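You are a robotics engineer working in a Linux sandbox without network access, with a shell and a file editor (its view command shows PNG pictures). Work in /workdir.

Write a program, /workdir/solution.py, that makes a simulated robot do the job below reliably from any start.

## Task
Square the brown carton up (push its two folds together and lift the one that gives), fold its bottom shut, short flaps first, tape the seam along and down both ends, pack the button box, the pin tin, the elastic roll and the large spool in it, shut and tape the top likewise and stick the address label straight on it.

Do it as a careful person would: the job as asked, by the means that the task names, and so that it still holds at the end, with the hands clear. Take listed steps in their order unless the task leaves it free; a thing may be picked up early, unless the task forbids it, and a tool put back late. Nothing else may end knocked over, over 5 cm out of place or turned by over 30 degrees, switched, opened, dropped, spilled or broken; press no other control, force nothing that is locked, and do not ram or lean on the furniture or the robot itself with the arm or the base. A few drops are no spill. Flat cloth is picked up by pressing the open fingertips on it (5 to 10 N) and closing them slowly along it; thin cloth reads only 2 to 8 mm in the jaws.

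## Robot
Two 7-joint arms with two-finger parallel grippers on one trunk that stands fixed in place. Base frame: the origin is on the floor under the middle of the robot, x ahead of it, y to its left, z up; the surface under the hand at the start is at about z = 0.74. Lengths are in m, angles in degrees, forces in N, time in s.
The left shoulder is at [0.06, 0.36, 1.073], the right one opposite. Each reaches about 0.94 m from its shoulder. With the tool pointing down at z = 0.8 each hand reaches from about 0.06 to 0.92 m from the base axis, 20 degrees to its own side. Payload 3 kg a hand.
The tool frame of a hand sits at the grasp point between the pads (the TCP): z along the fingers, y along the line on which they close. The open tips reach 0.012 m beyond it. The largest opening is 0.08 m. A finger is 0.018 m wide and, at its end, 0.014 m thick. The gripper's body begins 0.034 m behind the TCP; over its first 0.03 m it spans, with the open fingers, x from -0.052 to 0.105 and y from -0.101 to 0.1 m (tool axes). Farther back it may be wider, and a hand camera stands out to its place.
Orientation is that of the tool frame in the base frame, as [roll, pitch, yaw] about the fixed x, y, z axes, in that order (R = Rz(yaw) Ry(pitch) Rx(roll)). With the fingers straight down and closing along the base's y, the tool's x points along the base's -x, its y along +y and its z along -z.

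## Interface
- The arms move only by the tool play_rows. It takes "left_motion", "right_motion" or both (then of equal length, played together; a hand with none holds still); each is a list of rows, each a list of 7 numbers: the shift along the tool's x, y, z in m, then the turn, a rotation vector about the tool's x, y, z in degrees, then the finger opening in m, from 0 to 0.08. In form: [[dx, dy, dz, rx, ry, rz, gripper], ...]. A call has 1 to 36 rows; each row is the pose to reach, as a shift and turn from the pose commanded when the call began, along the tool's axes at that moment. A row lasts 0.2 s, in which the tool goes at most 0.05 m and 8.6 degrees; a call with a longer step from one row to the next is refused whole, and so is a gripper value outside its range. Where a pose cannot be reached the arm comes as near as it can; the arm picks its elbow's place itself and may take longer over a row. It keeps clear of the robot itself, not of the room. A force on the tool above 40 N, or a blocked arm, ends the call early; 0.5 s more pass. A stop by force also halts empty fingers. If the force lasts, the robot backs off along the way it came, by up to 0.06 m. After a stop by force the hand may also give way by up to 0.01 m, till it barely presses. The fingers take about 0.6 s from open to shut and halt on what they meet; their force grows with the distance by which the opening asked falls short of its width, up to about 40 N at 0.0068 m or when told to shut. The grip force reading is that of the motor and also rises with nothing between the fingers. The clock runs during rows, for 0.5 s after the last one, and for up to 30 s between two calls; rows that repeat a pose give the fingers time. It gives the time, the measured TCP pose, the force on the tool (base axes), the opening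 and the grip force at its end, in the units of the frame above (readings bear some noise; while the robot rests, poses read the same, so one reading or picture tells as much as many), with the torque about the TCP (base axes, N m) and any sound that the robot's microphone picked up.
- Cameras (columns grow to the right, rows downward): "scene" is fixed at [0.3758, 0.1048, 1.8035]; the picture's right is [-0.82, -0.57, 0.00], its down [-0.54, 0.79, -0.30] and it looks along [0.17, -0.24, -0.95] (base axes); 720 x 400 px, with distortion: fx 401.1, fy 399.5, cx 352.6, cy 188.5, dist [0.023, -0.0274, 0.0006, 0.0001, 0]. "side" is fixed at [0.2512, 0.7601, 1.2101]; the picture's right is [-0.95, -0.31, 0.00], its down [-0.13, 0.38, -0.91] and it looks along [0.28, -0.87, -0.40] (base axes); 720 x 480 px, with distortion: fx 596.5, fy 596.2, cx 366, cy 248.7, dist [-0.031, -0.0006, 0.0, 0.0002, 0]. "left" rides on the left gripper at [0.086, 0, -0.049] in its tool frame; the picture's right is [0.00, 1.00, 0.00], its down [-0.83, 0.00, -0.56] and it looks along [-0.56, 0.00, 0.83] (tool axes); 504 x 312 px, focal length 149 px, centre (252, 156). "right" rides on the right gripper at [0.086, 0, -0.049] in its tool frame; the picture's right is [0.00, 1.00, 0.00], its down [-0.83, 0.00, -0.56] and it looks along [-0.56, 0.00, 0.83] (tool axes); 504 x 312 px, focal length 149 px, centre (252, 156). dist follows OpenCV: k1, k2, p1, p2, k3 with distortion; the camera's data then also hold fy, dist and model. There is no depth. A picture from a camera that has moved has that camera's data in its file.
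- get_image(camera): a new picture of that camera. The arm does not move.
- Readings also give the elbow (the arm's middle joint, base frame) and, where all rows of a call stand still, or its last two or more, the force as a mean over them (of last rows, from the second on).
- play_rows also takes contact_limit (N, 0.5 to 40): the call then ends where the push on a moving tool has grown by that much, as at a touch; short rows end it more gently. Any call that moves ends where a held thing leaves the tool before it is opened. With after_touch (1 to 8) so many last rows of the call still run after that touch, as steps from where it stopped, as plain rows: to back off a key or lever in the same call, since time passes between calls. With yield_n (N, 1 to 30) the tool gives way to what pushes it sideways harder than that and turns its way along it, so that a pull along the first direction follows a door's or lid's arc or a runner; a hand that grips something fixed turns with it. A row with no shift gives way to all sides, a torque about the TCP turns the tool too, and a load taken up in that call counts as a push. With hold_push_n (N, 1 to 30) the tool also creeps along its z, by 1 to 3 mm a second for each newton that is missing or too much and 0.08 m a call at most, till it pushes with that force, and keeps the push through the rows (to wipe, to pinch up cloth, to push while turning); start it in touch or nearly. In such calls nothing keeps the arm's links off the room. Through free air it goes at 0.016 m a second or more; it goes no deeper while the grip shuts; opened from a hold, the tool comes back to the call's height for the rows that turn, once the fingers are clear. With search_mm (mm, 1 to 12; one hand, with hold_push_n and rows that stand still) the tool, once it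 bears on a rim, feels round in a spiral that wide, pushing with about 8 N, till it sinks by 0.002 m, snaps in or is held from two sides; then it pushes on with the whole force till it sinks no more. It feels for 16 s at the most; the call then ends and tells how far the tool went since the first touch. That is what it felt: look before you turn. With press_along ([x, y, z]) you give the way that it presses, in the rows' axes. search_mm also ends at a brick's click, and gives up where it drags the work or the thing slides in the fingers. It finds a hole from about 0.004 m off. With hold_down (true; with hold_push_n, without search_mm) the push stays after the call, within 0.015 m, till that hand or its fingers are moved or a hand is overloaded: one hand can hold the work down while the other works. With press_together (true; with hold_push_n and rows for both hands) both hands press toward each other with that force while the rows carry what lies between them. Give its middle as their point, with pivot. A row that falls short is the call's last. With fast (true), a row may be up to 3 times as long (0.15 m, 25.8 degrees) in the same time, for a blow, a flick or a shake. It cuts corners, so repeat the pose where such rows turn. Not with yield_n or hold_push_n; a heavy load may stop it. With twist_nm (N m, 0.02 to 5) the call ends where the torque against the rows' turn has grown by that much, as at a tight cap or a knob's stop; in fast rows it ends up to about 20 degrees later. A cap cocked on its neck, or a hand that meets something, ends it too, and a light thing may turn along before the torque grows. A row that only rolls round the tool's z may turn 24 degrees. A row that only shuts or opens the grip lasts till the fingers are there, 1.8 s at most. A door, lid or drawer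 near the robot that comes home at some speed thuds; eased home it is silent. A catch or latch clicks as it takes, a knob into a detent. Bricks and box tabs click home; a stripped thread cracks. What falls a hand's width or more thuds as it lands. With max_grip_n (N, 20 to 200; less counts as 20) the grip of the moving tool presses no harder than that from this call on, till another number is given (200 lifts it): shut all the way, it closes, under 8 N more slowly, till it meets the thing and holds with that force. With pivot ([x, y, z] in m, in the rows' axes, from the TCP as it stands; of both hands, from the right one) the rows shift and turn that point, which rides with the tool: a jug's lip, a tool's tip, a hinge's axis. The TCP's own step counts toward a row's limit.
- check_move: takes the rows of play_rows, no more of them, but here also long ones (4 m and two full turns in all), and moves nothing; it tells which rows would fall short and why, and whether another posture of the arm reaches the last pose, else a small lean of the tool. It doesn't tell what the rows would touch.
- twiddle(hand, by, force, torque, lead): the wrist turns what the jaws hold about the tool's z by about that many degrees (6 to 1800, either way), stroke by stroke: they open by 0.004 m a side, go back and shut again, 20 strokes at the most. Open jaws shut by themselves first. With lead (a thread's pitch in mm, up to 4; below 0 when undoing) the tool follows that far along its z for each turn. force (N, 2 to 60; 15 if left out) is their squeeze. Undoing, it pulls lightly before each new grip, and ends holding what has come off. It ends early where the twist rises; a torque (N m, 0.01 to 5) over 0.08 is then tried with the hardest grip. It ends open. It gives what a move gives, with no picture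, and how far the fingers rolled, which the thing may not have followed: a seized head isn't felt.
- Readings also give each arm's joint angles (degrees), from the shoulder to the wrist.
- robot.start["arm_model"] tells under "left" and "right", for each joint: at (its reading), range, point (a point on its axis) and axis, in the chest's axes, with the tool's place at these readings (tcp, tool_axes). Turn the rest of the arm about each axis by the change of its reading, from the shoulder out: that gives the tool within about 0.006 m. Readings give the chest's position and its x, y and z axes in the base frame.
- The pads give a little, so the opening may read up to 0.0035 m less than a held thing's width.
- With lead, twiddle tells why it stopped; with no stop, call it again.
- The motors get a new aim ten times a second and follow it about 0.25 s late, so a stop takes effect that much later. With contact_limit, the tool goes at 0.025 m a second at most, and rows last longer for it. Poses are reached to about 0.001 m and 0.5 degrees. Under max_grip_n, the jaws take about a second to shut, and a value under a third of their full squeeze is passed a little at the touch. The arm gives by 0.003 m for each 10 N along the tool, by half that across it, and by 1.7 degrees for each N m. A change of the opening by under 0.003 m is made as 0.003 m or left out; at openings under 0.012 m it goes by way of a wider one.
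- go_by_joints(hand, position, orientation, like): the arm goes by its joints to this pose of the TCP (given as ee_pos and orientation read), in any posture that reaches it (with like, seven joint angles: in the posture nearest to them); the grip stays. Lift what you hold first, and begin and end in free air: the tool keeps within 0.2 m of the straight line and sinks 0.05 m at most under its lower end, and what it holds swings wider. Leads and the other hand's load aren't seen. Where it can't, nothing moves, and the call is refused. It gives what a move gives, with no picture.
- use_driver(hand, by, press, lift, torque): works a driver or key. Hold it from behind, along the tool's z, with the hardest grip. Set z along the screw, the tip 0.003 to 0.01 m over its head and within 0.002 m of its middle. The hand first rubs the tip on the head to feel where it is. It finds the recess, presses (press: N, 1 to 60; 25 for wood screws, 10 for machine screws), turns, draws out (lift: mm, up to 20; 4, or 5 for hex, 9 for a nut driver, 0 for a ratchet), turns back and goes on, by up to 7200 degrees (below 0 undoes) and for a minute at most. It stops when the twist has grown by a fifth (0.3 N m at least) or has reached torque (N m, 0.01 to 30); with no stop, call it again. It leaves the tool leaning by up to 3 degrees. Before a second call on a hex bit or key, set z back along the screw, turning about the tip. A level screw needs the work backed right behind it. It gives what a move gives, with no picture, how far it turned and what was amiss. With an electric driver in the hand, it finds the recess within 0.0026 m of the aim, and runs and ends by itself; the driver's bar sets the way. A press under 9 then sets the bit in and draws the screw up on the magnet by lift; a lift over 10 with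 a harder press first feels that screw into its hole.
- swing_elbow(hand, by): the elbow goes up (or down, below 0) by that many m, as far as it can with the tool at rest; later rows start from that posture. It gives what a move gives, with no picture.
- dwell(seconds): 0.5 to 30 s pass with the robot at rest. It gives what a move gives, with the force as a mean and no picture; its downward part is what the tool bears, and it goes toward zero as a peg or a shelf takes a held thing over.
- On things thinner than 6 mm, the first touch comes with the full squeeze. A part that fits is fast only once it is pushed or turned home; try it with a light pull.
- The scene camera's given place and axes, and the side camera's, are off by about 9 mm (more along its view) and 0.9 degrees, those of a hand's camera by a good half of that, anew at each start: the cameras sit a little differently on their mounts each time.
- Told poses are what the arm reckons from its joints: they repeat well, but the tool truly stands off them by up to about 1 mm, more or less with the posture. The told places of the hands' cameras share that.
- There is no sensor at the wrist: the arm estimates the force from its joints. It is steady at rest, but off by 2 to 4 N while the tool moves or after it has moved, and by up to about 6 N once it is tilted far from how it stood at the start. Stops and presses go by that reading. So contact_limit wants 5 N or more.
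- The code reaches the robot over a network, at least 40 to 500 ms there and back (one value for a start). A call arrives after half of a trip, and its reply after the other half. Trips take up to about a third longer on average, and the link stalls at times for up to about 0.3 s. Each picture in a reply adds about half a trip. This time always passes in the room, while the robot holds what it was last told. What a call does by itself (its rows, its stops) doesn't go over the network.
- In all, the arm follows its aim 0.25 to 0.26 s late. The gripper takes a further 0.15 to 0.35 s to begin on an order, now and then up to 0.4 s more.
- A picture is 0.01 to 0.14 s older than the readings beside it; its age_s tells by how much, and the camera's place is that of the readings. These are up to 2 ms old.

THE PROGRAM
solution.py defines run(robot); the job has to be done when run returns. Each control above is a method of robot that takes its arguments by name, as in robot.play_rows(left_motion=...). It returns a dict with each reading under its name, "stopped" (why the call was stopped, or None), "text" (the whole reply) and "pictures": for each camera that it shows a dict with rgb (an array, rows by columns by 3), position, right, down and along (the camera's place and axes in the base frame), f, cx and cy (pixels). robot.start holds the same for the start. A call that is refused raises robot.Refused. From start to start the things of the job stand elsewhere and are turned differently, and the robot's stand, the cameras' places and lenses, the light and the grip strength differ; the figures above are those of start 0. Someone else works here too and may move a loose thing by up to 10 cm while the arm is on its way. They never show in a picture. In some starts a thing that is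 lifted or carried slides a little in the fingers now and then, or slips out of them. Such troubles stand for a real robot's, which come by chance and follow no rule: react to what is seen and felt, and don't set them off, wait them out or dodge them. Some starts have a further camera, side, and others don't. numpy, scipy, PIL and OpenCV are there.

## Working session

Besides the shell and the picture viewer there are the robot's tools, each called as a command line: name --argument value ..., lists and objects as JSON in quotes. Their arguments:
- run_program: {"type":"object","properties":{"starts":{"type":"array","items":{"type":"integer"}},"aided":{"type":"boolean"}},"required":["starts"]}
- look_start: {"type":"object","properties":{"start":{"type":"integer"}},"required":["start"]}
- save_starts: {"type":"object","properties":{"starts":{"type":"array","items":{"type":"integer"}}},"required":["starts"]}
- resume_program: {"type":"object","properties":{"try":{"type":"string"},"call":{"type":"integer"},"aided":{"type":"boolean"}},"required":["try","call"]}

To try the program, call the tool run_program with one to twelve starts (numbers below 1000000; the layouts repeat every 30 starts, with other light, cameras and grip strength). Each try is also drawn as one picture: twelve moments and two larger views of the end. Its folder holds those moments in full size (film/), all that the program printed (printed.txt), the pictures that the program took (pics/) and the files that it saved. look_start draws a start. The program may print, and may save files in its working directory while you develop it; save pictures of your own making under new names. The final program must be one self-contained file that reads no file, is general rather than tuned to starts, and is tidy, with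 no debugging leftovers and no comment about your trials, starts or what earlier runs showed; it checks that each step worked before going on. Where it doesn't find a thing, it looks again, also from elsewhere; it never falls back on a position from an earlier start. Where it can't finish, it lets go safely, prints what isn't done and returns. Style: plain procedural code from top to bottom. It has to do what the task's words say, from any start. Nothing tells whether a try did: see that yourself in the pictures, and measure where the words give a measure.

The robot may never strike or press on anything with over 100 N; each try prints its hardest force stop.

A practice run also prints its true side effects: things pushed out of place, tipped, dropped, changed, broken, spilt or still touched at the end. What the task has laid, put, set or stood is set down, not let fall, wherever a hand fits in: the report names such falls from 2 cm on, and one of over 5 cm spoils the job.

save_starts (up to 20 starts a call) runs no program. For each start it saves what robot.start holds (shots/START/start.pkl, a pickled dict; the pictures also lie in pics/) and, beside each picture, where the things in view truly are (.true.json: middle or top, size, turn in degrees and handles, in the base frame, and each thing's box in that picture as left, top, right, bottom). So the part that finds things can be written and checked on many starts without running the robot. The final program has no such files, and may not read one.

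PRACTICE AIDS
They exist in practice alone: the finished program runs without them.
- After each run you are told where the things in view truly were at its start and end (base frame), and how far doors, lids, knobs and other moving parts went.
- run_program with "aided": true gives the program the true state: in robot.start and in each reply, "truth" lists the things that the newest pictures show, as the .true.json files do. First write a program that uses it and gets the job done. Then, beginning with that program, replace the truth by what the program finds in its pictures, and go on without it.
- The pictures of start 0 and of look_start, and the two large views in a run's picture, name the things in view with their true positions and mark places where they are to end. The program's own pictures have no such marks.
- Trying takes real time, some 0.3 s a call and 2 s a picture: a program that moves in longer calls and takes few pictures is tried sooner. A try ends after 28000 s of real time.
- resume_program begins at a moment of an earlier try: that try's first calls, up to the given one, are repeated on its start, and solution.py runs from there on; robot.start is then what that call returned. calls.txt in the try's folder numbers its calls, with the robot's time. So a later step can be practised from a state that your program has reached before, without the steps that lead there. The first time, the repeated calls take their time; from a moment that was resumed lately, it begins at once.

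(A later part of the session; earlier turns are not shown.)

run_program --starts '[48,50,52,68,70,72,74,75,56,57,59]' --aided true

```text
start 48: the program crashed; ended at 26 s after 15 calls; force stops 0; side effects: none; picture: runs/098_start48/film.png
truly, at the start (base frame, m): brown carton middle [0.671, -0.06, 0.742], turned -85.0 degrees; button box middle [0.61, 0.268, 0.76], turned -176.0 degrees; brown carton inside top [0.627, -0.064, 0.813], turned -85.0 degrees; pin tin middle [0.506, 0.267, 0.758], turned 176.0 degrees; elastic roll middle [0.611, 0.181, 0.76], turned -179.0 degrees; large spool middle [0.507, 0.179, 0.776], turned -179.0 degrees; address label middle [0.804, 0.121, 0.815], turned -68.0 degrees; brown carton back wall middle [0.684, -0.199, 0.751], turned to 178.0 degrees (shut 90.0, open 0.0); brown carton back bottom flap middle [0.598, -0.207, 0.751], turned to 0.0 degrees (shut 90.0, open 0.0); notions board middle [0.559, 0.224, 0.744], turned -179.0 degrees; brown carton front bottom flap middle [0.585, -0.068, 0.742], turned to 0.0 degrees (shut 90.0, open 0.0); brown carton left wall middle [0.668, -0.03, 0.748], turned to 2.0 degrees (shut 90.0, open 0.0); brown carton left bottom flap middle [0.586, -0.037, 0.748], turned to 0.0 degrees (shut 90.0, open 0.0); brown carton back top flap middle [0.77, -0.191, 0.751], turned to 0.0 degrees (shut 90.0, open 0.0); brown carton front top flap middle [0.757, -0.052, 0.742], turned to 0.0 degrees (shut 90.0, open 0.0); brown carton left top flap middle [0.75, -0.022, 0.748], turned to 0.0 degrees (shut 90.0, open 0.0)
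truly, at the end (base frame, m): brown carton middle [0.671, -0.06, 0.742], turned -85.0 degrees; button box middle [0.61, 0.268, 0.76], turned -176.0 degrees; brown carton inside top [0.627, -0.064, 0.813], turned -85.0 degrees; pin tin middle [0.506, 0.267, 0.758], turned 176.0 degrees; elastic roll middle [0.611, 0.181, 0.76], turned -179.0 degrees; large spool middle [0.507, 0.179, 0.776], turned -179.0 degrees; address label middle [0.804, 0.121, 0.815], turned -68.0 degrees; brown carton back wall middle [0.684, -0.199, 0.751], turned to 178.0 degrees (shut 90.0, open 0.0); brown carton back bottom flap middle [0.598, -0.207, 0.751], turned to 0.0 degrees (shut 90.0, open 0.0); brown carton back top flap middle [0.77, -0.191, 0.751], turned to 0.0 degrees (shut 90.0, open 0.0); notions board middle [0.559, 0.224, 0.744], turned -179.0 degrees; brown carton front bottom flap middle [0.585, -0.068, 0.742], turned to 0.0 degrees (shut 90.0, open 0.0); brown carton left wall middle [0.668, -0.03, 0.748], turned to 2.0 degrees (shut 90.0, open 0.0); brown carton front top flap middle [0.757, -0.052, 0.742], turned to 0.0 degrees (shut 90.0, open 0.0); brown carton left bottom flap middle [0.586, -0.037, 0.748], turned to 0.0 degrees (shut 90.0, open 0.0); brown carton left top flap middle [0.75, -0.022, 0.748], turned to 0.0 degrees (shut 90.0, open 0.0)
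truly, parts that move: brown carton back wall turns from 90 (shut) to 0 (open) degrees: 178 at the start, 178 to 178 on the way, 178 at the end; brown carton back bottom flap turns from 90 (shut) to 0 (open) degrees: 0 at the start, 0 to 0 on the way, 0 at the end; brown carton front bottom flap turns from 90 (shut) to 0 (open) degrees: 0 at the start, 0 to 0 on the way, 0 at the end; brown carton left wall turns from 90 (shut) to 0 (open) degrees: 2 at the start, 2 to 2 on the way, 2 at the end; brown carton left bottom flap turns from 90 (shut) to 0 (open) degrees: 0 at the start, 0 to 0 on the way, 0 at the end; brown carton back top flap turns from 90 (shut) to 0 (open) degrees: 0 at the start, 0 to 0 on the way, 0 at the end; brown carton front top flap turns from 90 (shut) to 0 (open) degrees: 0 at the start, 0 to 0 on the way, 0 at the end; brown carton left top flap turns from 90 (shut) to 0 (open) degrees: 0 at the start, 0 to 0 on the way, 0 at the end
Traceback (most recent call last):
  File "solution.py", line 2, in run
    def run(robot): full.go_on(robot,fix=False)
                    ~~~~~~~~~~^^^^^^^^^^^^^^^^^
  File "/workdir/w/full.py", line 50, in go_on
    if i==0: dev.log('   SURVEY edge %.3f '%S['edge'],' | '.join(n+' '+err(S[n],thing_truth(spy.truth,n)) for n in list(m.THINGS)[:8]),{k:S[k] for k in('flat spot','spot','tape spot')})
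                                                      ~~~~~~~~~~^^^^^^^^^^^^^^^^^^^^^^^^^^^^^^^^^^^^^^^^^^^^^^^^^^^^^^^^^^^^^^^^^^^^^^
  File "/workdir/w/full.py", line 50, in <genexpr>
    if i==0: dev.log('   SURVEY edge %.3f '%S['edge'],' | '.join(n+' '+err(S[n],thing_truth(spy.truth,n)) for n in list(m.THINGS)[:8]),{k:S[k] for k in('flat spot','spot','tape spot')})
                                                                           ~^^^
KeyError: 'gun, plate on the left'

start 50: the program crashed; ended at 26 s after 15 calls; force stops 0; side effects: none; picture: runs/098_start50/film.png
truly, at the start (base frame, m): brown carton middle [0.48, -0.15, 0.742], turned -90.0 degrees; button box middle [0.508, 0.111, 0.76], turned 168.0 degrees; brown carton inside top [0.435, -0.15, 0.813], turned -90.0 degrees; pin tin middle [0.408, 0.138, 0.758], turned 160.0 degrees; elastic roll middle [0.486, 0.026, 0.76], turned 165.0 degrees; large spool middle [0.386, 0.053, 0.776], turned 165.0 degrees; address label middle [0.619, 0.07, 0.815], turned -90.0 degrees; brown carton back top flap middle [0.566, -0.29, 0.751], turned to 0.0 degrees (shut 90.0, open 0.0); carton leaflet middle [0.85, -0.27, 0.873], turned -90.0 degrees; brown carton back wall middle [0.48, -0.29, 0.751], turned to 178.0 degrees (shut 90.0, open 0.0); grey cardigan middle [0.645, 0.309, 0.768], its own corners (two of the hem, then the upper outer ends) [[0.653, 0.383, 0.743], [0.715, 0.23, 0.743], [0.644, 0.254, 0.745], [0.588, 0.311, 0.742]], the middle of its top edge [0.703, 0.336, 0.742], 16% lying open; brown carton front top flap middle [0.566, -0.15, 0.742], turned to 0.0 degrees (shut 90.0, open 0.0); label feeder middle [0.645, 0.07, 0.777], turned -90.0 degrees;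 brown carton left top flap middle [0.562, -0.12, 0.748], turned to 0.0 degrees (shut 90.0, open 0.0); notions board middle [0.447, 0.082, 0.744], turned 165.0 degrees; red tape gun middle [0.51, -0.52, 0.769], turned 10.0 degrees
truly, at the end (base frame, m): brown carton middle [0.48, -0.15, 0.742], turned -90.0 degrees; button box middle [0.508, 0.111, 0.76], turned 168.0 degrees; brown carton inside top [0.435, -0.15, 0.813], turned -90.0 degrees; pin tin middle [0.408, 0.138, 0.758], turned 160.0 degrees; elastic roll middle [0.486, 0.026, 0.76], turned 165.0 degrees; large spool middle [0.386, 0.053, 0.776], turned 165.0 degrees; address label middle [0.619, 0.07, 0.815], turned -90.0 degrees; brown carton back wall middle [0.48, -0.29, 0.751], turned to 178.0 degrees (shut 90.0, open 0.0); brown carton back bottom flap middle [0.394, -0.29, 0.751], turned to 0.0 degrees (shut 90.0, open 0.0); brown carton back top flap middle [0.566, -0.29, 0.751], turned to 0.0 degrees (shut 90.0, open 0.0); notions board middle [0.447, 0.082, 0.744], turned 165.0 degrees; brown carton left wall middle [0.48, -0.12, 0.748], turned to 2.0 degrees (shut 90.0, open 0.0); brown carton front bottom flap middle [0.394, -0.15, 0.742], turned to 0.0 degrees (shut 90.0, open 0.0); brown carton front top flap middle [0.566, -0.15, 0.742], turned to 0.0 degrees (shut 90.0, open 0.0); label feeder middle [0.645, 0.07, 0.777], turned -90.0 degrees; brown carton left bottom flap middle [0.398, -0.12, 0.748], turned to 0.0 degrees (shut 90.0, open 0.0)
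truly, parts that move: brown carton back top flap turns from 90 (shut) to 0 (open) degrees: 0 at the start, 0 to 0 on the way, 0 at the end; brown carton back wall turns from 90 (shut) to 0 (open) degrees: 178 at the start, 178 to 178 on the way, 178 at the end; brown carton front top flap turns from 90 (shut) to 0 (open) degrees: 0 at the start, 0 to 0 on the way, 0 at the end; brown carton left top flap turns from 90 (shut) to 0 (open) degrees: 0 at the start, 0 to 0 on the way, 0 at the end; brown carton back bottom flap turns from 90 (shut) to 0 (open) degrees: 0 at the start, 0 to 0 on the way, 0 at the end; brown carton front bottom flap turns from 90 (shut) to 0 (open) degrees: 0 at the start, 0 to 0 on the way, 0 at the end; brown carton left bottom flap turns from 90 (shut) to 0 (open) degrees: 0 at the start, 0 to 0 on the way, 0 at the end; brown carton left wall turns from 90 (shut) to 0 (open) degrees: 2 at the start, 2 to 2 on the way, 2 at the end
Traceback (most recent call last):
  File "solution.py", line 2, in run
    def run(robot): full.go_on(robot,fix=False)
                    ~~~~~~~~~~^^^^^^^^^^^^^^^^^
  File "/workdir/w/full.py", line 50, in go_on
    if i==0: dev.log('   SURVEY edge %.3f '%S['edge'],' | '.join(n+' '+err(S[n],thing_truth(spy.truth,n)) for n in list(m.THINGS)[:8]),{k:S[k] for k in('flat spot','spot','tape spot')})
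                                                      ~~~~~~~~~~^^^^^^^^^^^^^^^^^^^^^^^^^^^^^^^^^^^^^^^^^^^^^^^^^^^^^^^^^^^^^^^^^^^^^^
  File "/workdir/w/full.py", line 50, in <genexpr>
    if i==0: dev.log('   SURVEY edge %.3f '%S['edge'],' | '.join(n+' '+err(S[n],thing_truth(spy.truth,n)) for n in list(m.THINGS)[:8]),{k:S[k] for k in('flat spot','spot','tape spot')})
                                                                           ~^^^
KeyError: 'gun, plate on the left'

start 52: the program crashed; ended at 27 s after 15 calls; force stops 0; side effects: none; picture: runs/098_start52/film.png
truly, at the start (base frame, m): brown carton middle [0.544, -0.264, 0.742], turned -103.0 degrees; button box middle [0.446, 0.052, 0.76], turned -87.0 degrees; brown carton inside top [0.501, -0.254, 0.813], turned -103.0 degrees; pin tin middle [0.446, -0.052, 0.758], turned -95.0 degrees; elastic roll middle [0.534, 0.052, 0.76], turned -90.0 degrees; large spool middle [0.534, -0.052, 0.776], turned -90.0 degrees; address label middle [0.701, 0.019, 0.815], turned -118.0 degrees; notions board middle [0.49, 0.0, 0.744], turned -90.0 degrees; grey cardigan middle [0.695, 0.209, 0.768], its own corners (two of the hem, then the upper outer ends) [[0.703, 0.283, 0.743], [0.765, 0.13, 0.743], [0.694, 0.155, 0.745], [0.638, 0.211, 0.742]], the middle of its top edge [0.753, 0.237, 0.742], 16% lying open; brown carton back wall middle [0.513, -0.401, 0.751], turned to 178.0 degrees (shut 90.0, open 0.0); brown carton back top flap middle [0.597, -0.42, 0.751], turned to 0.0 degrees (shut 90.0, open 0.0); brown carton right wall middle [0.507, -0.43, 0.744], turned to 2.0 degrees (shut 90.0, open 0.0); brown carton right top flap middle [0.587, -0.448, 0.744], turned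 to -0.0 degrees (shut 90.0, open 0.0); label feeder middle [0.724, 0.006, 0.777], turned -118.0 degrees; brown carton back bottom flap middle [0.429, -0.381, 0.751], turned to 0.0 degrees (shut 90.0, open 0.0); brown carton right bottom flap middle [0.426, -0.412, 0.744], turned to -0.0 degrees (shut 90.0, open 0.0)
truly, at the end (base frame, m): brown carton middle [0.544, -0.264, 0.742], turned -103.0 degrees; button box middle [0.446, 0.052, 0.76], turned -87.0 degrees; brown carton inside top [0.501, -0.254, 0.813], turned -103.0 degrees; pin tin middle [0.446, -0.052, 0.758], turned -95.0 degrees; elastic roll middle [0.534, 0.052, 0.76], turned -90.0 degrees; large spool middle [0.534, -0.052, 0.776], turned -90.0 degrees; address label middle [0.701, 0.019, 0.815], turned -118.0 degrees; brown carton back wall middle [0.513, -0.401, 0.751], turned to 178.0 degrees (shut 90.0, open 0.0); brown carton right wall middle [0.507, -0.43, 0.744], turned to 2.0 degrees (shut 90.0, open 0.0); brown carton back top flap middle [0.597, -0.42, 0.751], turned to 0.0 degrees (shut 90.0, open 0.0); brown carton right top flap middle [0.587, -0.448, 0.744], turned to -0.0 degrees (shut 90.0, open 0.0); brown carton back bottom flap middle [0.429, -0.381, 0.751], turned to 0.0 degrees (shut 90.0, open 0.0); notions board middle [0.49, 0.0, 0.744], turned -90.0 degrees; brown carton right bottom flap middle [0.426, -0.412, 0.744], turned to -0.0 degrees (shut 90.0, open 0.0); brown carton front top flap middle [0.629, -0.283, 0.742], turned to 0.0 degrees (shut 90.0, open 0.0); brown carton left wall middle [0.551, -0.235, 0.748], turned to 2.0 degrees (shut 90.0, open 0.0)
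truly, parts that move: brown carton back wall turns from 90 (shut) to 0 (open) degrees: 178 at the start, 178 to 178 on the way, 178 at the end; brown carton back top flap turns from 90 (shut) to 0 (open) degrees: 0 at the start, 0 to 0 on the way, 0 at the end; brown carton right wall turns from 90 (shut) to 0 (open) degrees: 2 at the start, 2 to 2 on the way, 2 at the end; brown carton right top flap turns from 90 (shut) to 0 (open) degrees: -0 at the start, -0 to -0 on the way, -0 at the end; brown carton back bottom flap turns from 90 (shut) to 0 (open) degrees: 0 at the start, 0 to 0 on the way, 0 at the end; brown carton right bottom flap turns from 90 (shut) to 0 (open) degrees: -0 at the start, -0 to -0 on the way, -0 at the end; brown carton front bottom flap turns from 90 (shut) to 0 (open) degrees: 0 at the start, 0 to 0 on the way, 0 at the end; brown carton left bottom flap turns from 90 (shut) to 0 (open) degrees: 0 at the start, 0 to 0 on the way, 0 at the end
Traceback (most recent call last):
  File "solution.py", line 2, in run
    def run(robot): full.go_on(robot,fix=False)
                    ~~~~~~~~~~^^^^^^^^^^^^^^^^^
  File "/workdir/w/full.py", line 50, in go_on
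    if i==0: dev.log('   SURVEY edge %.3f '%S['edge'],' | '.join(n+' '+err(S[n],thing_truth(spy.truth,n)) for n in list(m.THINGS)[:8]),{k:S[k] for k in('flat spot','spot','tape spot')})
                                                      ~~~~~~~~~~^^^^^^^^^^^^^^^^^^^^^^^^^^^^^^^^^^^^^^^^^^^^^^^^^^^^^^^^^^^^^^^^^^^^^^
  File "/workdir/w/full.py", line 50, in <genexpr>
    if i==0: dev.log('   SURVEY edge %.3f '%S['edge'],' | '.join(n+' '+err(S[n],thing_truth(spy.truth,n)) for n in list(m.THINGS)[:8]),{k:S[k] for k in('flat spot','spot','tape spot')})
                                                                           ~^^^
KeyError: 'gun, plate on the left'

start 68: the program crashed; ended at 26 s after 15 calls; force stops 0; side effects: none; picture: runs/098_start68/film.png
truly, at the start (base frame, m): brown carton middle [0.57, -0.191, 0.742], turned -67.0 degrees; button box middle [0.446, 0.102, 0.76], turned -87.0 degrees; brown carton inside top [0.529, -0.208, 0.813], turned -67.0 degrees; pin tin middle [0.446, -0.002, 0.758], turned -95.0 degrees; elastic roll middle [0.534, 0.102, 0.76], turned -90.0 degrees; large spool middle [0.534, -0.002, 0.776], turned -90.0 degrees; address label middle [0.645, 0.021, 0.815], turned -92.0 degrees; brown carton back bottom flap middle [0.544, -0.353, 0.751], turned to 0.0 degrees (shut 90.0, open 0.0); brown carton back wall middle [0.624, -0.32, 0.751], turned to 178.0 degrees (shut 90.0, open 0.0); brown carton front bottom flap middle [0.49, -0.224, 0.742], turned to 0.0 degrees (shut 90.0, open 0.0); red tape gun middle [0.549, -0.558, 0.769], turned 10.0 degrees; brown carton left bottom flap middle [0.483, -0.194, 0.748], turned to 0.0 degrees (shut 90.0, open 0.0); brown carton back top flap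 middle [0.704, -0.287, 0.751], turned to 0.0 degrees (shut 90.0, open 0.0); grey cardigan middle [0.695, 0.259, 0.768], its own corners (two of the hem, then the upper outer ends) [[0.703, 0.333, 0.743], [0.765, 0.18, 0.743], [0.694, 0.205, 0.745], [0.638, 0.261, 0.742]], the middle of its top edge [0.753, 0.287, 0.742], 16% lying open; brown carton left wall middle [0.559, -0.163, 0.748], turned to 2.0 degrees (shut 90.0, open 0.0); label feeder middle [0.671, 0.02, 0.777], turned -92.0 degrees
truly, at the end (base frame, m): brown carton middle [0.57, -0.191, 0.742], turned -67.0 degrees; button box middle [0.446, 0.102, 0.76], turned -87.0 degrees; brown carton inside top [0.529, -0.208, 0.813], turned -67.0 degrees; pin tin middle [0.446, -0.002, 0.758], turned -95.0 degrees; elastic roll middle [0.534, 0.102, 0.76], turned -90.0 degrees; large spool middle [0.534, -0.002, 0.776], turned -90.0 degrees; address label middle [0.645, 0.021, 0.815], turned -92.0 degrees; brown carton back wall middle [0.624, -0.32, 0.751], turned to 178.0 degrees (shut 90.0, open 0.0); brown carton back bottom flap middle [0.544, -0.353, 0.751], turned to 0.0 degrees (shut 90.0, open 0.0); notions board middle [0.49, 0.05, 0.744], turned -90.0 degrees; brown carton back top flap middle [0.704, -0.287, 0.751], turned to 0.0 degrees (shut 90.0, open 0.0); brown carton front bottom flap middle [0.49, -0.224, 0.742], turned to 0.0 degrees (shut 90.0, open 0.0); label feeder middle [0.671, 0.02, 0.777], turned -92.0 degrees; brown carton left wall middle [0.559, -0.163, 0.748], turned to 2.0 degrees (shut 90.0, open 0.0); brown carton left bottom flap middle [0.483, -0.194, 0.748], turned to 0.0 degrees (shut 90.0, open 0.0); brown carton front top flap middle [0.65, -0.158, 0.742], turned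 to 0.0 degrees (shut 90.0, open 0.0)
truly, parts that move: brown carton back bottom flap turns from 90 (shut) to 0 (open) degrees: 0 at the start, 0 to 0 on the way, 0 at the end; brown carton back wall turns from 90 (shut) to 0 (open) degrees: 178 at the start, 178 to 178 on the way, 178 at the end; brown carton front bottom flap turns from 90 (shut) to 0 (open) degrees: 0 at the start, 0 to 0 on the way, 0 at the end; brown carton left bottom flap turns from 90 (shut) to 0 (open) degrees: 0 at the start, 0 to 0 on the way, 0 at the end; brown carton back top flap turns from 90 (shut) to 0 (open) degrees: 0 at the start, 0 to 0 on the way, 0 at the end; brown carton left wall turns from 90 (shut) to 0 (open) degrees: 2 at the start, 2 to 2 on the way, 2 at the end; brown carton front top flap turns from 90 (shut) to 0 (open) degrees: 0 at the start, 0 to 0 on the way, 0 at the end; brown carton left top flap turns from 90 (shut) to 0 (open) degrees: 0 at the start, 0 to 0 on the way, 0 at the end
Traceback (most recent call last):
  File "solution.py", line 2, in run
    def run(robot): full.go_on(robot,fix=False)
                    ~~~~~~~~~~^^^^^^^^^^^^^^^^^
  File "/workdir/w/full.py", line 50, in go_on
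    if i==0: dev.log('   SURVEY edge %.3f '%S['edge'],' | '.join(n+' '+err(S[n],thing_truth(spy.truth,n)) for n in list(m.THINGS)[:8]),{k:S[k] for k in('flat spot','spot','tape spot')})
                                                      ~~~~~~~~~~^^^^^^^^^^^^^^^^^^^^^^^^^^^^^^^^^^^^^^^^^^^^^^^^^^^^^^^^^^^^^^^^^^^^^^
  File "/workdir/w/full.py", line 50, in <genexpr>
    if i==0: dev.log('   SURVEY edge %.3f '%S['edge'],' | '.join(n+' '+err(S[n],thing_truth(spy.truth,n)) for n in list(m.THINGS)[:8]),{k:S[k] for k in('flat spot','spot','tape spot')})
                                                                           ~^^^
KeyError: 'gun, plate on the left'

start 70: the program crashed; ended at 29 s after 15 calls; force stops 0; side effects: none; picture: runs/098_start70/film.png
truly, at the start (base frame, m): brown carton middle [0.548, -0.129, 0.742], turned -68.0 degrees; button box middle [0.445, 0.289, 0.76], turned -103.0 degrees; brown carton inside top [0.506, -0.145, 0.813], turned -68.0 degrees; pin tin middle [0.416, 0.189, 0.758], turned -111.0 degrees; elastic roll middle [0.53, 0.265, 0.76], turned -106.0 degrees; large spool middle [0.501, 0.165, 0.776], turned -106.0 degrees; address label middle [0.703, 0.114, 0.815], turned -78.0 degrees; notions board middle [0.473, 0.227, 0.744], turned -106.0 degrees; label feeder middle [0.729, 0.119, 0.777], turned -78.0 degrees; grey cardigan middle [0.695, 0.359, 0.768], its own corners (two of the hem, then the upper outer ends) [[0.703, 0.433, 0.743], [0.765, 0.28, 0.743], [0.694, 0.305, 0.745], [0.638, 0.361, 0.742]], the middle of its top edge [0.752, 0.387, 0.742], 16% lying open; brown carton back wall middle [0.6, -0.259, 0.751], turned to 178.0 degrees (shut 90.0, open 0.0); brown carton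 left wall middle [0.537, -0.101, 0.748], turned to 2.0 degrees (shut 90.0, open 0.0); brown carton back bottom flap middle [0.519, -0.291, 0.751], turned to 0.0 degrees (shut 90.0, open 0.0); brown carton left bottom flap middle [0.46, -0.131, 0.748], turned to 0.0 degrees (shut 90.0, open 0.0); brown carton front bottom flap middle [0.468, -0.161, 0.742], turned to 0.0 degrees (shut 90.0, open 0.0); brown carton back top flap middle [0.68, -0.226, 0.751], turned to 0.0 degrees (shut 90.0, open 0.0)
truly, at the end (base frame, m): brown carton middle [0.548, -0.129, 0.742], turned -68.0 degrees; button box middle [0.445, 0.289, 0.76], turned -103.0 degrees; brown carton inside top [0.506, -0.145, 0.813], turned -68.0 degrees; pin tin middle [0.416, 0.189, 0.758], turned -111.0 degrees; elastic roll middle [0.53, 0.265, 0.76], turned -106.0 degrees; large spool middle [0.501, 0.165, 0.776], turned -106.0 degrees; address label middle [0.703, 0.114, 0.815], turned -78.0 degrees; brown carton back wall middle [0.6, -0.259, 0.751], turned to 178.0 degrees (shut 90.0, open 0.0); brown carton back bottom flap middle [0.519, -0.291, 0.751], turned to 0.0 degrees (shut 90.0, open 0.0); notions board middle [0.473, 0.227, 0.744], turned -106.0 degrees; brown carton back top flap middle [0.68, -0.226, 0.751], turned to 0.0 degrees (shut 90.0, open 0.0); red tape gun middle [0.567, -0.443, 0.769], turned -11.0 degrees; brown carton front bottom flap middle [0.468, -0.161, 0.742], turned to 0.0 degrees (shut 90.0, open 0.0); brown carton left wall middle [0.537, -0.101, 0.748], turned to 2.0 degrees (shut 90.0, open 0.0); brown carton left bottom flap middle [0.46, -0.131, 0.748], turned to 0.0 degrees (shut 90.0, open 0.0); brown carton front top flap middle [0.628, -0.097, 0.742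], turned to 0.0 degrees (shut 90.0, open 0.0)
truly, parts that move: brown carton back wall turns from 90 (shut) to 0 (open) degrees: 178 at the start, 178 to 178 on the way, 178 at the end; brown carton left wall turns from 90 (shut) to 0 (open) degrees: 2 at the start, 2 to 2 on the way, 2 at the end; brown carton back bottom flap turns from 90 (shut) to 0 (open) degrees: 0 at the start, 0 to 0 on the way, 0 at the end; brown carton left bottom flap turns from 90 (shut) to 0 (open) degrees: 0 at the start, 0 to 0 on the way, 0 at the end; brown carton front bottom flap turns from 90 (shut) to 0 (open) degrees: 0 at the start, 0 to 0 on the way, 0 at the end; brown carton back top flap turns from 90 (shut) to 0 (open) degrees: 0 at the start, 0 to 0 on the way, 0 at the end; brown carton left top flap turns from 90 (shut) to 0 (open) degrees: 0 at the start, 0 to 0 on the way, 0 at the end; brown carton front top flap turns from 90 (shut) to 0 (open) degrees: 0 at the start, 0 to 0 on the way, 0 at the end
Traceback (most recent call last):
  File "solution.py", line 2, in run
    def run(robot): full.go_on(robot,fix=False)
                    ~~~~~~~~~~^^^^^^^^^^^^^^^^^
  File "/workdir/w/full.py", line 50, in go_on
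    if i==0: dev.log('   SURVEY edge %.3f '%S['edge'],' | '.join(n+' '+err(S[n],thing_truth(spy.truth,n)) for n in list(m.THINGS)[:8]),{k:S[k] for k in('flat spot','spot','tape spot')})
                                                      ~~~~~~~~~~^^^^^^^^^^^^^^^^^^^^^^^^^^^^^^^^^^^^^^^^^^^^^^^^^^^^^^^^^^^^^^^^^^^^^^
  File "/workdir/w/full.py", line 50, in <genexpr>
    if i==0: dev.log('   SURVEY edge %.3f '%S['edge'],' | '.join(n+' '+err(S[n],thing_truth(spy.truth,n)) for n in list(m.THINGS)[:8]),{k:S[k] for k in('flat spot','spot','tape spot')})
                                                                           ~^^^
KeyError: 'gun, plate on the left'

start 72: the program crashed; ended at 28 s after 15 calls; force stops 0; side effects: none; picture: runs/098_start72/film.png
truly, at the start (base frame, m): brown carton middle [0.714, -0.152, 0.742], turned -109.0 degrees; button box middle [0.596, 0.152, 0.76], turned -87.0 degrees; brown carton inside top [0.672, -0.137, 0.813], turned -109.0 degrees; pin tin middle [0.596, 0.048, 0.758], turned -95.0 degrees; elastic roll middle [0.684, 0.152, 0.76], turned -90.0 degrees; large spool middle [0.684, 0.048, 0.776], turned -90.0 degrees; address label middle [0.819, 0.07, 0.815], turned -90.0 degrees; brown carton back bottom flap middle [0.587, -0.256, 0.751], turned to 0.0 degrees (shut 90.0, open 0.0); brown carton right bottom flap middle [0.58, -0.286, 0.744], turned to -0.0 degrees (shut 90.0, open 0.0); notions board middle [0.64, 0.1, 0.744], turned -90.0 degrees; brown carton front bottom flap middle [0.632, -0.124, 0.742], turned to 0.0 degrees (shut 90.0, open 0.0); brown carton left bottom flap middle [0.646, -0.097, 0.748], turned to 0.0 degrees (shut 90.0, open 0.0); brown carton back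 wall middle [0.668, -0.284, 0.751], turned to 178.0 degrees (shut 90.0, open 0.0); grey cardigan middle [0.845, 0.309, 0.768], its own corners (two of the hem, then the upper outer ends) [[0.853, 0.383, 0.743], [0.915, 0.23, 0.743], [0.844, 0.255, 0.745], [0.788, 0.311, 0.742]], the middle of its top edge [0.902, 0.337, 0.742], 16% lying open; label feeder middle [0.845, 0.07, 0.777], turned -90.0 degrees; brown carton left wall middle [0.724, -0.123, 0.748], turned to 2.0 degrees (shut 90.0, open 0.0)
truly, at the end (base frame, m): brown carton middle [0.714, -0.152, 0.742], turned -109.0 degrees; button box middle [0.596, 0.152, 0.76], turned -87.0 degrees; brown carton inside top [0.672, -0.137, 0.813], turned -109.0 degrees; pin tin middle [0.596, 0.048, 0.758], turned -95.0 degrees; elastic roll middle [0.684, 0.152, 0.76], turned -90.0 degrees; large spool middle [0.684, 0.048, 0.776], turned -90.0 degrees; address label middle [0.819, 0.07, 0.815], turned -90.0 degrees; brown carton back wall middle [0.668, -0.284, 0.751], turned to 178.0 degrees (shut 90.0, open 0.0); brown carton back top flap middle [0.75, -0.312, 0.751], turned to 0.0 degrees (shut 90.0, open 0.0); notions board middle [0.64, 0.1, 0.744], turned -90.0 degrees; brown carton back bottom flap middle [0.587, -0.256, 0.751], turned to 0.0 degrees (shut 90.0, open 0.0); brown carton right bottom flap middle [0.58, -0.286, 0.744], turned to -0.0 degrees (shut 90.0, open 0.0); brown carton front top flap middle [0.795, -0.18, 0.742], turned to 0.0 degrees (shut 90.0, open 0.0); brown carton left wall middle [0.724, -0.123, 0.748], turned to 2.0 degrees (shut 90.0, open 0.0); brown carton left top flap middle [0.802, -0.15, 0.748], turned to 0.0 degrees (shut 90.0, open 0.0); brown carton front bottom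 flap middle [0.632, -0.124, 0.742], turned to 0.0 degrees (shut 90.0, open 0.0)
truly, parts that move: brown carton back bottom flap turns from 90 (shut) to 0 (open) degrees: 0 at the start, 0 to 0 on the way, 0 at the end; brown carton right bottom flap turns from 90 (shut) to 0 (open) degrees: -0 at the start, -0 to -0 on the way, -0 at the end; brown carton front bottom flap turns from 90 (shut) to 0 (open) degrees: 0 at the start, 0 to 0 on the way, 0 at the end; brown carton left bottom flap turns from 90 (shut) to 0 (open) degrees: 0 at the start, 0 to 0 on the way, 0 at the end; brown carton back wall turns from 90 (shut) to 0 (open) degrees: 178 at the start, 178 to 178 on the way, 178 at the end; brown carton left wall turns from 90 (shut) to 0 (open) degrees: 2 at the start, 2 to 2 on the way, 2 at the end; brown carton back top flap turns from 90 (shut) to 0 (open) degrees: 0 at the start, 0 to 0 on the way, 0 at the end; brown carton front top flap turns from 90 (shut) to 0 (open) degrees: 0 at the start, 0 to 0 on the way, 0 at the end
Traceback (most recent call last):
  File "solution.py", line 2, in run
    def run(robot): full.go_on(robot,fix=False)
                    ~~~~~~~~~~^^^^^^^^^^^^^^^^^
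  File "/workdir/w/full.py", line 50, in go_on
    if i==0: dev.log('   SURVEY edge %.3f '%S['edge'],' | '.join(n+' '+err(S[n],thing_truth(spy.truth,n)) for n in list(m.THINGS)[:8]),{k:S[k] for k in('flat spot','spot','tape spot')})
                                                      ~~~~~~~~~~^^^^^^^^^^^^^^^^^^^^^^^^^^^^^^^^^^^^^^^^^^^^^^^^^^^^^^^^^^^^^^^^^^^^^^
  File "/workdir/w/full.py", line 50, in <genexpr>
    if i==0: dev.log('   SURVEY edge %.3f '%S['edge'],' | '.join(n+' '+err(S[n],thing_truth(spy.truth,n)) for n in list(m.THINGS)[:8]),{k:S[k] for k in('flat spot','spot','tape spot')})
                                                                           ~^^^
KeyError: 'gun, plate on the left'

start 74: the program crashed; ended at 24 s after 15 calls; force stops 0; side effects: none; picture: runs/098_start74/film.png
truly, at the start (base frame, m): brown carton middle [0.591, -0.238, 0.742], turned -26.0 degrees; button box middle [0.584, 0.124, 0.76], turned 180.0 degrees; brown carton inside top [0.571, -0.278, 0.813], turned -26.0 degrees; pin tin middle [0.48, 0.13, 0.758], turned 172.0 degrees; elastic roll middle [0.579, 0.036, 0.76], turned 177.0 degrees; large spool middle [0.475, 0.042, 0.776], turned 177.0 degrees; address label middle [0.704, -0.02, 0.815], turned -88.0 degrees; brown carton left bottom flap middle [0.528, -0.299, 0.748], turned to 0.0 degrees (shut 90.0, open 0.0); brown carton front bottom flap middle [0.553, -0.316, 0.742], turned to 0.1 degrees (shut 90.0, open 0.0); notions board middle [0.53, 0.083, 0.744], turned 177.0 degrees; brown carton left wall middle [0.564, -0.225, 0.748], turned to 2.0 degrees (shut 90.0, open 0.0); brown carton back bottom flap middle [0.679, -0.377, 0.751], turned to 0.0 degrees (shut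 90.0, open 0.0); brown carton back wall middle [0.717, -0.299, 0.751], turned to 178.0 degrees (shut 90.0, open 0.0); brown carton left top flap middle [0.6, -0.151, 0.748], turned to 0.0 degrees (shut 90.0, open 0.0); brown carton front top flap middle [0.629, -0.161, 0.742], turned to 0.0 degrees (shut 90.0, open 0.0); brown carton back top flap middle [0.754, -0.222, 0.751], turned to -0.0 degrees (shut 90.0, open 0.0)
truly, at the end (base frame, m): brown carton middle [0.591, -0.238, 0.742], turned -26.0 degrees; button box middle [0.584, 0.124, 0.76], turned 180.0 degrees; brown carton inside top [0.571, -0.278, 0.813], turned -26.0 degrees; pin tin middle [0.48, 0.13, 0.758], turned 172.0 degrees; elastic roll middle [0.579, 0.036, 0.76], turned 177.0 degrees; large spool middle [0.475, 0.042, 0.776], turned 177.0 degrees; address label middle [0.704, -0.02, 0.815], turned -88.0 degrees; brown carton back bottom flap middle [0.679, -0.377, 0.751], turned to 0.0 degrees (shut 90.0, open 0.0); brown carton back wall middle [0.717, -0.299, 0.751], turned to 178.0 degrees (shut 90.0, open 0.0); notions board middle [0.53, 0.083, 0.744], turned 177.0 degrees; brown carton front bottom flap middle [0.553, -0.316, 0.742], turned to 0.1 degrees (shut 90.0, open 0.0); brown carton left bottom flap middle [0.528, -0.299, 0.748], turned to 0.0 degrees (shut 90.0, open 0.0); brown carton left wall middle [0.564, -0.225, 0.748], turned to 2.0 degrees (shut 90.0, open 0.0); brown carton back top flap middle [0.754, -0.222, 0.751], turned to -0.0 degrees (shut 90.0, open 0.0); brown carton front top flap middle [0.629, -0.161, 0.742], turned to 0.0 degrees (shut 90.0, open 0.0); brown carton left top flap middle [0.6, -0.151, 0.748], turned to 0.0 degrees (shut 90.0, open 0.0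)
truly, parts that move: brown carton left bottom flap turns from 90 (shut) to 0 (open) degrees: 0 at the start, 0 to 0 on the way, 0 at the end; brown carton front bottom flap turns from 90 (shut) to 0 (open) degrees: 0.1 at the start, 0.1 to 0.1 on the way, 0.1 at the end; brown carton left wall turns from 90 (shut) to 0 (open) degrees: 2 at the start, 2 to 2 on the way, 2 at the end; brown carton back bottom flap turns from 90 (shut) to 0 (open) degrees: 0 at the start, 0 to 0 on the way, 0 at the end; brown carton back wall turns from 90 (shut) to 0 (open) degrees: 178 at the start, 178 to 178 on the way, 178 at the end; brown carton left top flap turns from 90 (shut) to 0 (open) degrees: 0 at the start, 0 to 0 on the way, 0 at the end; brown carton front top flap turns from 90 (shut) to 0 (open) degrees: 0 at the start, 0 to 0 on the way, 0 at the end; brown carton back top flap turns from 90 (shut) to 0 (open) degrees: -0 at the start, -0 to -0 on the way, -0 at the end
Traceback (most recent call last):
  File "solution.py", line 2, in run
    def run(robot): full.go_on(robot,fix=False)
                    ~~~~~~~~~~^^^^^^^^^^^^^^^^^
  File "/workdir/w/full.py", line 50, in go_on
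    if i==0: dev.log('   SURVEY edge %.3f '%S['edge'],' | '.join(n+' '+err(S[n],thing_truth(spy.truth,n)) for n in list(m.THINGS)[:8]),{k:S[k] for k in('flat spot','spot','tape spot')})
                                                      ~~~~~~~~~~^^^^^^^^^^^^^^^^^^^^^^^^^^^^^^^^^^^^^^^^^^^^^^^^^^^^^^^^^^^^^^^^^^^^^^
  File "/workdir/w/full.py", line 50, in <genexpr>
    if i==0: dev.log('   SURVEY edge %.3f '%S['edge'],' | '.join(n+' '+err(S[n],thing_truth(spy.truth,n)) for n in list(m.THINGS)[:8]),{k:S[k] for k in('flat spot','spot','tape spot')})
                                                                           ~^^^
KeyError: 'gun, plate on the left'

start 75: the program crashed; ended at 28 s after 15 calls; force stops 0; side effects: none; picture: runs/098_start75/film.png
truly, at the start (base frame, m): brown carton middle [0.63, -0.15, 0.742], turned -90.0 degrees; button box middle [0.546, 0.152, 0.76], turned -87.0 degrees; brown carton inside top [0.585, -0.15, 0.813], turned -90.0 degrees; pin tin middle [0.546, 0.048, 0.758], turned -95.0 degrees; elastic roll middle [0.634, 0.152, 0.76], turned -90.0 degrees; large spool middle [0.634, 0.048, 0.776], turned -90.0 degrees; address label middle [0.769, 0.07, 0.815], turned -90.0 degrees; brown carton back wall middle [0.63, -0.29, 0.751], turned to 178.0 degrees (shut 90.0, open 0.0); brown carton back bottom flap middle [0.544, -0.29, 0.751], turned to 0.0 degrees (shut 90.0, open 0.0); brown carton right bottom flap middle [0.548, -0.32, 0.744], turned to -0.0 degrees (shut 90.0, open 0.0); brown carton front bottom flap middle [0.544, -0.15, 0.742], turned to 0.0 degrees (shut 90.0, open 0.0); brown carton back top flap middle [0.716, -0.29, 0.751], turned to 0.0 degrees (shut 90.0, open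 0.0); brown carton left wall middle [0.63, -0.12, 0.748], turned to 2.0 degrees (shut 90.0, open 0.0); brown carton left bottom flap middle [0.548, -0.12, 0.748], turned to 0.0 degrees (shut 90.0, open 0.0); brown carton front top flap middle [0.716, -0.15, 0.742], turned to 0.0 degrees (shut 90.0, open 0.0); brown carton left top flap middle [0.712, -0.12, 0.748], turned to 0.0 degrees (shut 90.0, open 0.0)
truly, at the end (base frame, m): brown carton middle [0.63, -0.15, 0.742], turned -90.0 degrees; button box middle [0.546, 0.152, 0.76], turned -87.0 degrees; brown carton inside top [0.585, -0.15, 0.813], turned -90.0 degrees; pin tin middle [0.546, 0.048, 0.758], turned -95.0 degrees; elastic roll middle [0.634, 0.152, 0.76], turned -90.0 degrees; large spool middle [0.634, 0.048, 0.776], turned -90.0 degrees; address label middle [0.769, 0.07, 0.815], turned -90.0 degrees; brown carton back wall middle [0.63, -0.29, 0.751], turned to 178.0 degrees (shut 90.0, open 0.0); brown carton back top flap middle [0.716, -0.29, 0.751], turned to 0.0 degrees (shut 90.0, open 0.0); brown carton back bottom flap middle [0.544, -0.29, 0.751], turned to 0.0 degrees (shut 90.0, open 0.0); brown carton right bottom flap middle [0.548, -0.32, 0.744], turned to -0.0 degrees (shut 90.0, open 0.0); notions board middle [0.59, 0.1, 0.744], turned -90.0 degrees; brown carton left wall middle [0.63, -0.12, 0.748], turned to 2.0 degrees (shut 90.0, open 0.0); brown carton front top flap middle [0.716, -0.15, 0.742], turned to 0.0 degrees (shut 90.0, open 0.0); brown carton front bottom flap middle [0.544, -0.15, 0.742], turned to 0.0 degrees (shut 90.0, open 0.0); red tape gun middle [0.66, -0.52, 0.769], turned 10.0 degrees
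truly, parts that move: brown carton back wall turns from 90 (shut) to 0 (open) degrees: 178 at the start, 178 to 178 on the way, 178 at the end; brown carton back bottom flap turns from 90 (shut) to 0 (open) degrees: 0 at the start, 0 to 0 on the way, 0 at the end; brown carton right bottom flap turns from 90 (shut) to 0 (open) degrees: -0 at the start, -0 to -0 on the way, -0 at the end; brown carton front bottom flap turns from 90 (shut) to 0 (open) degrees: 0 at the start, 0 to 0 on the way, 0 at the end; brown carton back top flap turns from 90 (shut) to 0 (open) degrees: 0 at the start, 0 to 0 on the way, 0 at the end; brown carton left wall turns from 90 (shut) to 0 (open) degrees: 2 at the start, 2 to 2 on the way, 2 at the end; brown carton left bottom flap turns from 90 (shut) to 0 (open) degrees: 0 at the start, 0 to 0 on the way, 0 at the end; brown carton front top flap turns from 90 (shut) to 0 (open) degrees: 0 at the start, 0 to 0 on the way, 0 at the end
Traceback (most recent call last):
  File "solution.py", line 2, in run
    def run(robot): full.go_on(robot,fix=False)
                    ~~~~~~~~~~^^^^^^^^^^^^^^^^^
  File "/workdir/w/full.py", line 50, in go_on
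    if i==0: dev.log('   SURVEY edge %.3f '%S['edge'],' | '.join(n+' '+err(S[n],thing_truth(spy.truth,n)) for n in list(m.THINGS)[:8]),{k:S[k] for k in('flat spot','spot','tape spot')})
                                                      ~~~~~~~~~~^^^^^^^^^^^^^^^^^^^^^^^^^^^^^^^^^^^^^^^^^^^^^^^^^^^^^^^^^^^^^^^^^^^^^^
  File "/workdir/w/full.py", line 50, in <genexpr>
    if i==0: dev.log('   SURVEY edge %.3f '%S['edge'],' | '.join(n+' '+err(S[n],thing_truth(spy.truth,n)) for n in list(m.THINGS)[:8]),{k:S[k] for k in('flat spot','spot','tape spot')})
                                                                           ~^^^
KeyError: 'gun, plate on the left'

start 56: the program crashed; ended at 27 s after 15 calls; force stops 0; side effects: none; picture: runs/098_start56/film.png
truly, at the start (base frame, m): brown carton middle [0.552, -0.135, 0.742], turned -70.0 degrees; button box middle [0.494, 0.066, 0.76], turned 5.0 degrees; brown carton inside top [0.51, -0.15, 0.813], turned -70.0 degrees; pin tin middle [0.598, 0.069, 0.758], turned -3.0 degrees; elastic roll middle [0.491, 0.154, 0.76], turned 2.0 degrees; large spool middle [0.595, 0.157, 0.776], turned 2.0 degrees; address label middle [0.736, 0.146, 0.815], turned -93.0 degrees; brown carton back wall middle [0.6, -0.266, 0.751], turned to 178.0 degrees (shut 90.0, open 0.0); brown carton back top flap middle [0.681, -0.237, 0.751], turned to 0.0 degrees (shut 90.0, open 0.0); brown carton back bottom flap middle [0.519, -0.296, 0.751], turned to 0.0 degrees (shut 90.0, open 0.0); notions board middle [0.545, 0.112, 0.744], turned 2.0 degrees; red tape gun middle [0.572, -0.489, 0.769], turned 10.0 degrees; grey cardigan middle [0.745, 0.359, 0.768], its own corners (two of the hem, then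 the upper outer ends) [[0.753, 0.433, 0.743], [0.815, 0.28, 0.743], [0.744, 0.304, 0.745], [0.688, 0.361, 0.742]], the middle of its top edge [0.803, 0.386, 0.742], 16% lying open; label feeder middle [0.762, 0.145, 0.777], turned -93.0 degrees; brown carton left wall middle [0.541, -0.106, 0.748], turned to 2.0 degrees (shut 90.0, open 0.0); brown carton front top flap middle [0.633, -0.105, 0.742], turned to 0.0 degrees (shut 90.0, open 0.0)
truly, at the end (base frame, m): brown carton middle [0.552, -0.135, 0.742], turned -70.0 degrees; button box middle [0.494, 0.066, 0.76], turned 5.0 degrees; brown carton inside top [0.51, -0.15, 0.813], turned -70.0 degrees; pin tin middle [0.598, 0.069, 0.758], turned -3.0 degrees; elastic roll middle [0.491, 0.154, 0.76], turned 2.0 degrees; large spool middle [0.595, 0.157, 0.776], turned 2.0 degrees; address label middle [0.736, 0.146, 0.815], turned -93.0 degrees; brown carton back wall middle [0.6, -0.266, 0.751], turned to 178.0 degrees (shut 90.0, open 0.0); brown carton back bottom flap middle [0.519, -0.296, 0.751], turned to 0.0 degrees (shut 90.0, open 0.0); notions board middle [0.545, 0.112, 0.744], turned 2.0 degrees; brown carton back top flap middle [0.681, -0.237, 0.751], turned to 0.0 degrees (shut 90.0, open 0.0); brown carton front bottom flap middle [0.471, -0.164, 0.742], turned to 0.0 degrees (shut 90.0, open 0.0); red tape gun middle [0.572, -0.489, 0.769], turned 10.0 degrees; brown carton left wall middle [0.541, -0.106, 0.748], turned to 2.0 degrees (shut 90.0, open 0.0); brown carton left bottom flap middle [0.464, -0.135, 0.748], turned to 0.0 degrees (shut 90.0, open 0.0); brown carton front top flap middle [0.633, -0.105, 0.742], turned to 0.0 degrees (shut 90.0, open 0.0)
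truly, parts that move: brown carton back wall turns from 90 (shut) to 0 (open) degrees: 178 at the start, 178 to 178 on the way, 178 at the end; brown carton back top flap turns from 90 (shut) to 0 (open) degrees: 0 at the start, 0 to 0 on the way, 0 at the end; brown carton back bottom flap turns from 90 (shut) to 0 (open) degrees: 0 at the start, 0 to 0 on the way, 0 at the end; brown carton left wall turns from 90 (shut) to 0 (open) degrees: 2 at the start, 2 to 2 on the way, 2 at the end; brown carton front top flap turns from 90 (shut) to 0 (open) degrees: 0 at the start, 0 to 0 on the way, 0 at the end; brown carton front bottom flap turns from 90 (shut) to 0 (open) degrees: 0 at the start, 0 to 0 on the way, 0 at the end; brown carton left bottom flap turns from 90 (shut) to 0 (open) degrees: 0 at the start, 0 to 0 on the way, 0 at the end; brown carton left top flap turns from 90 (shut) to 0 (open) degrees: 0 at the start, 0 to 0 on the way, 0 at the end
Traceback (most recent call last):
  File "solution.py", line 2, in run
    def run(robot): full.go_on(robot,fix=False)
                    ~~~~~~~~~~^^^^^^^^^^^^^^^^^
  File "/workdir/w/full.py", line 50, in go_on
    if i==0: dev.log('   SURVEY edge %.3f '%S['edge'],' | '.join(n+' '+err(S[n],thing_truth(spy.truth,n)) for n in list(m.THINGS)[:8]),{k:S[k] for k in('flat spot','spot','tape spot')})
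                                                      ~~~~~~~~~~^^^^^^^^^^^^^^^^^^^^^^^^^^^^^^^^^^^^^^^^^^^^^^^^^^^^^^^^^^^^^^^^^^^^^^
  File "/workdir/w/full.py", line 50, in <genexpr>
    if i==0: dev.log('   SURVEY edge %.3f '%S['edge'],' | '.join(n+' '+err(S[n],thing_truth(spy.truth,n)) for n in list(m.THINGS)[:8]),{k:S[k] for k in('flat spot','spot','tape spot')})
                                                                           ~^^^
KeyError: 'gun, plate on the left'

start 57: the program crashed; ended at 26 s after 15 calls; force stops 0; side effects: none; picture: runs/098_start57/film.png
truly, at the start (base frame, m): brown carton middle [0.641, -0.184, 0.742], turned -110.0 degrees; button box middle [0.496, 0.102, 0.76], turned -87.0 degrees; brown carton inside top [0.599, -0.169, 0.813], turned -110.0 degrees; pin tin middle [0.496, -0.002, 0.758], turned -95.0 degrees; elastic roll middle [0.584, 0.102, 0.76], turned -90.0 degrees; large spool middle [0.584, -0.002, 0.776], turned -90.0 degrees; address label middle [0.743, 0.065, 0.815], turned -100.0 degrees; brown carton back bottom flap middle [0.512, -0.286, 0.751], turned to 0.0 degrees (shut 90.0, open 0.0); brown carton right bottom flap middle [0.506, -0.316, 0.744], turned to -0.0 degrees (shut 90.0, open 0.0); grey cardigan middle [0.745, 0.259, 0.768], its own corners (two of the hem, then the upper outer ends) [[0.753, 0.333, 0.743], [0.815, 0.18, 0.743], [0.744, 0.205, 0.745], [0.688, 0.261, 0.742]], the middle of its top edge [0.803, 0.287, 0.742], 16% lying open; brown carton back wall middle [0.594, -0.316, 0.751], turned to 178.0 degrees (shut 90.0, open 0.0); brown carton front bottom flap middle [0.56, -0.155, 0.742], turned to 0.0 degrees (shut 90.0, open 0.0); notions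 board middle [0.54, 0.05, 0.744], turned -90.0 degrees; brown carton left bottom flap middle [0.573, -0.128, 0.748], turned to 0.0 degrees (shut 90.0, open 0.0); brown carton left wall middle [0.651, -0.156, 0.748], turned to 2.0 degrees (shut 90.0, open 0.0); label feeder middle [0.769, 0.061, 0.777], turned -100.0 degrees
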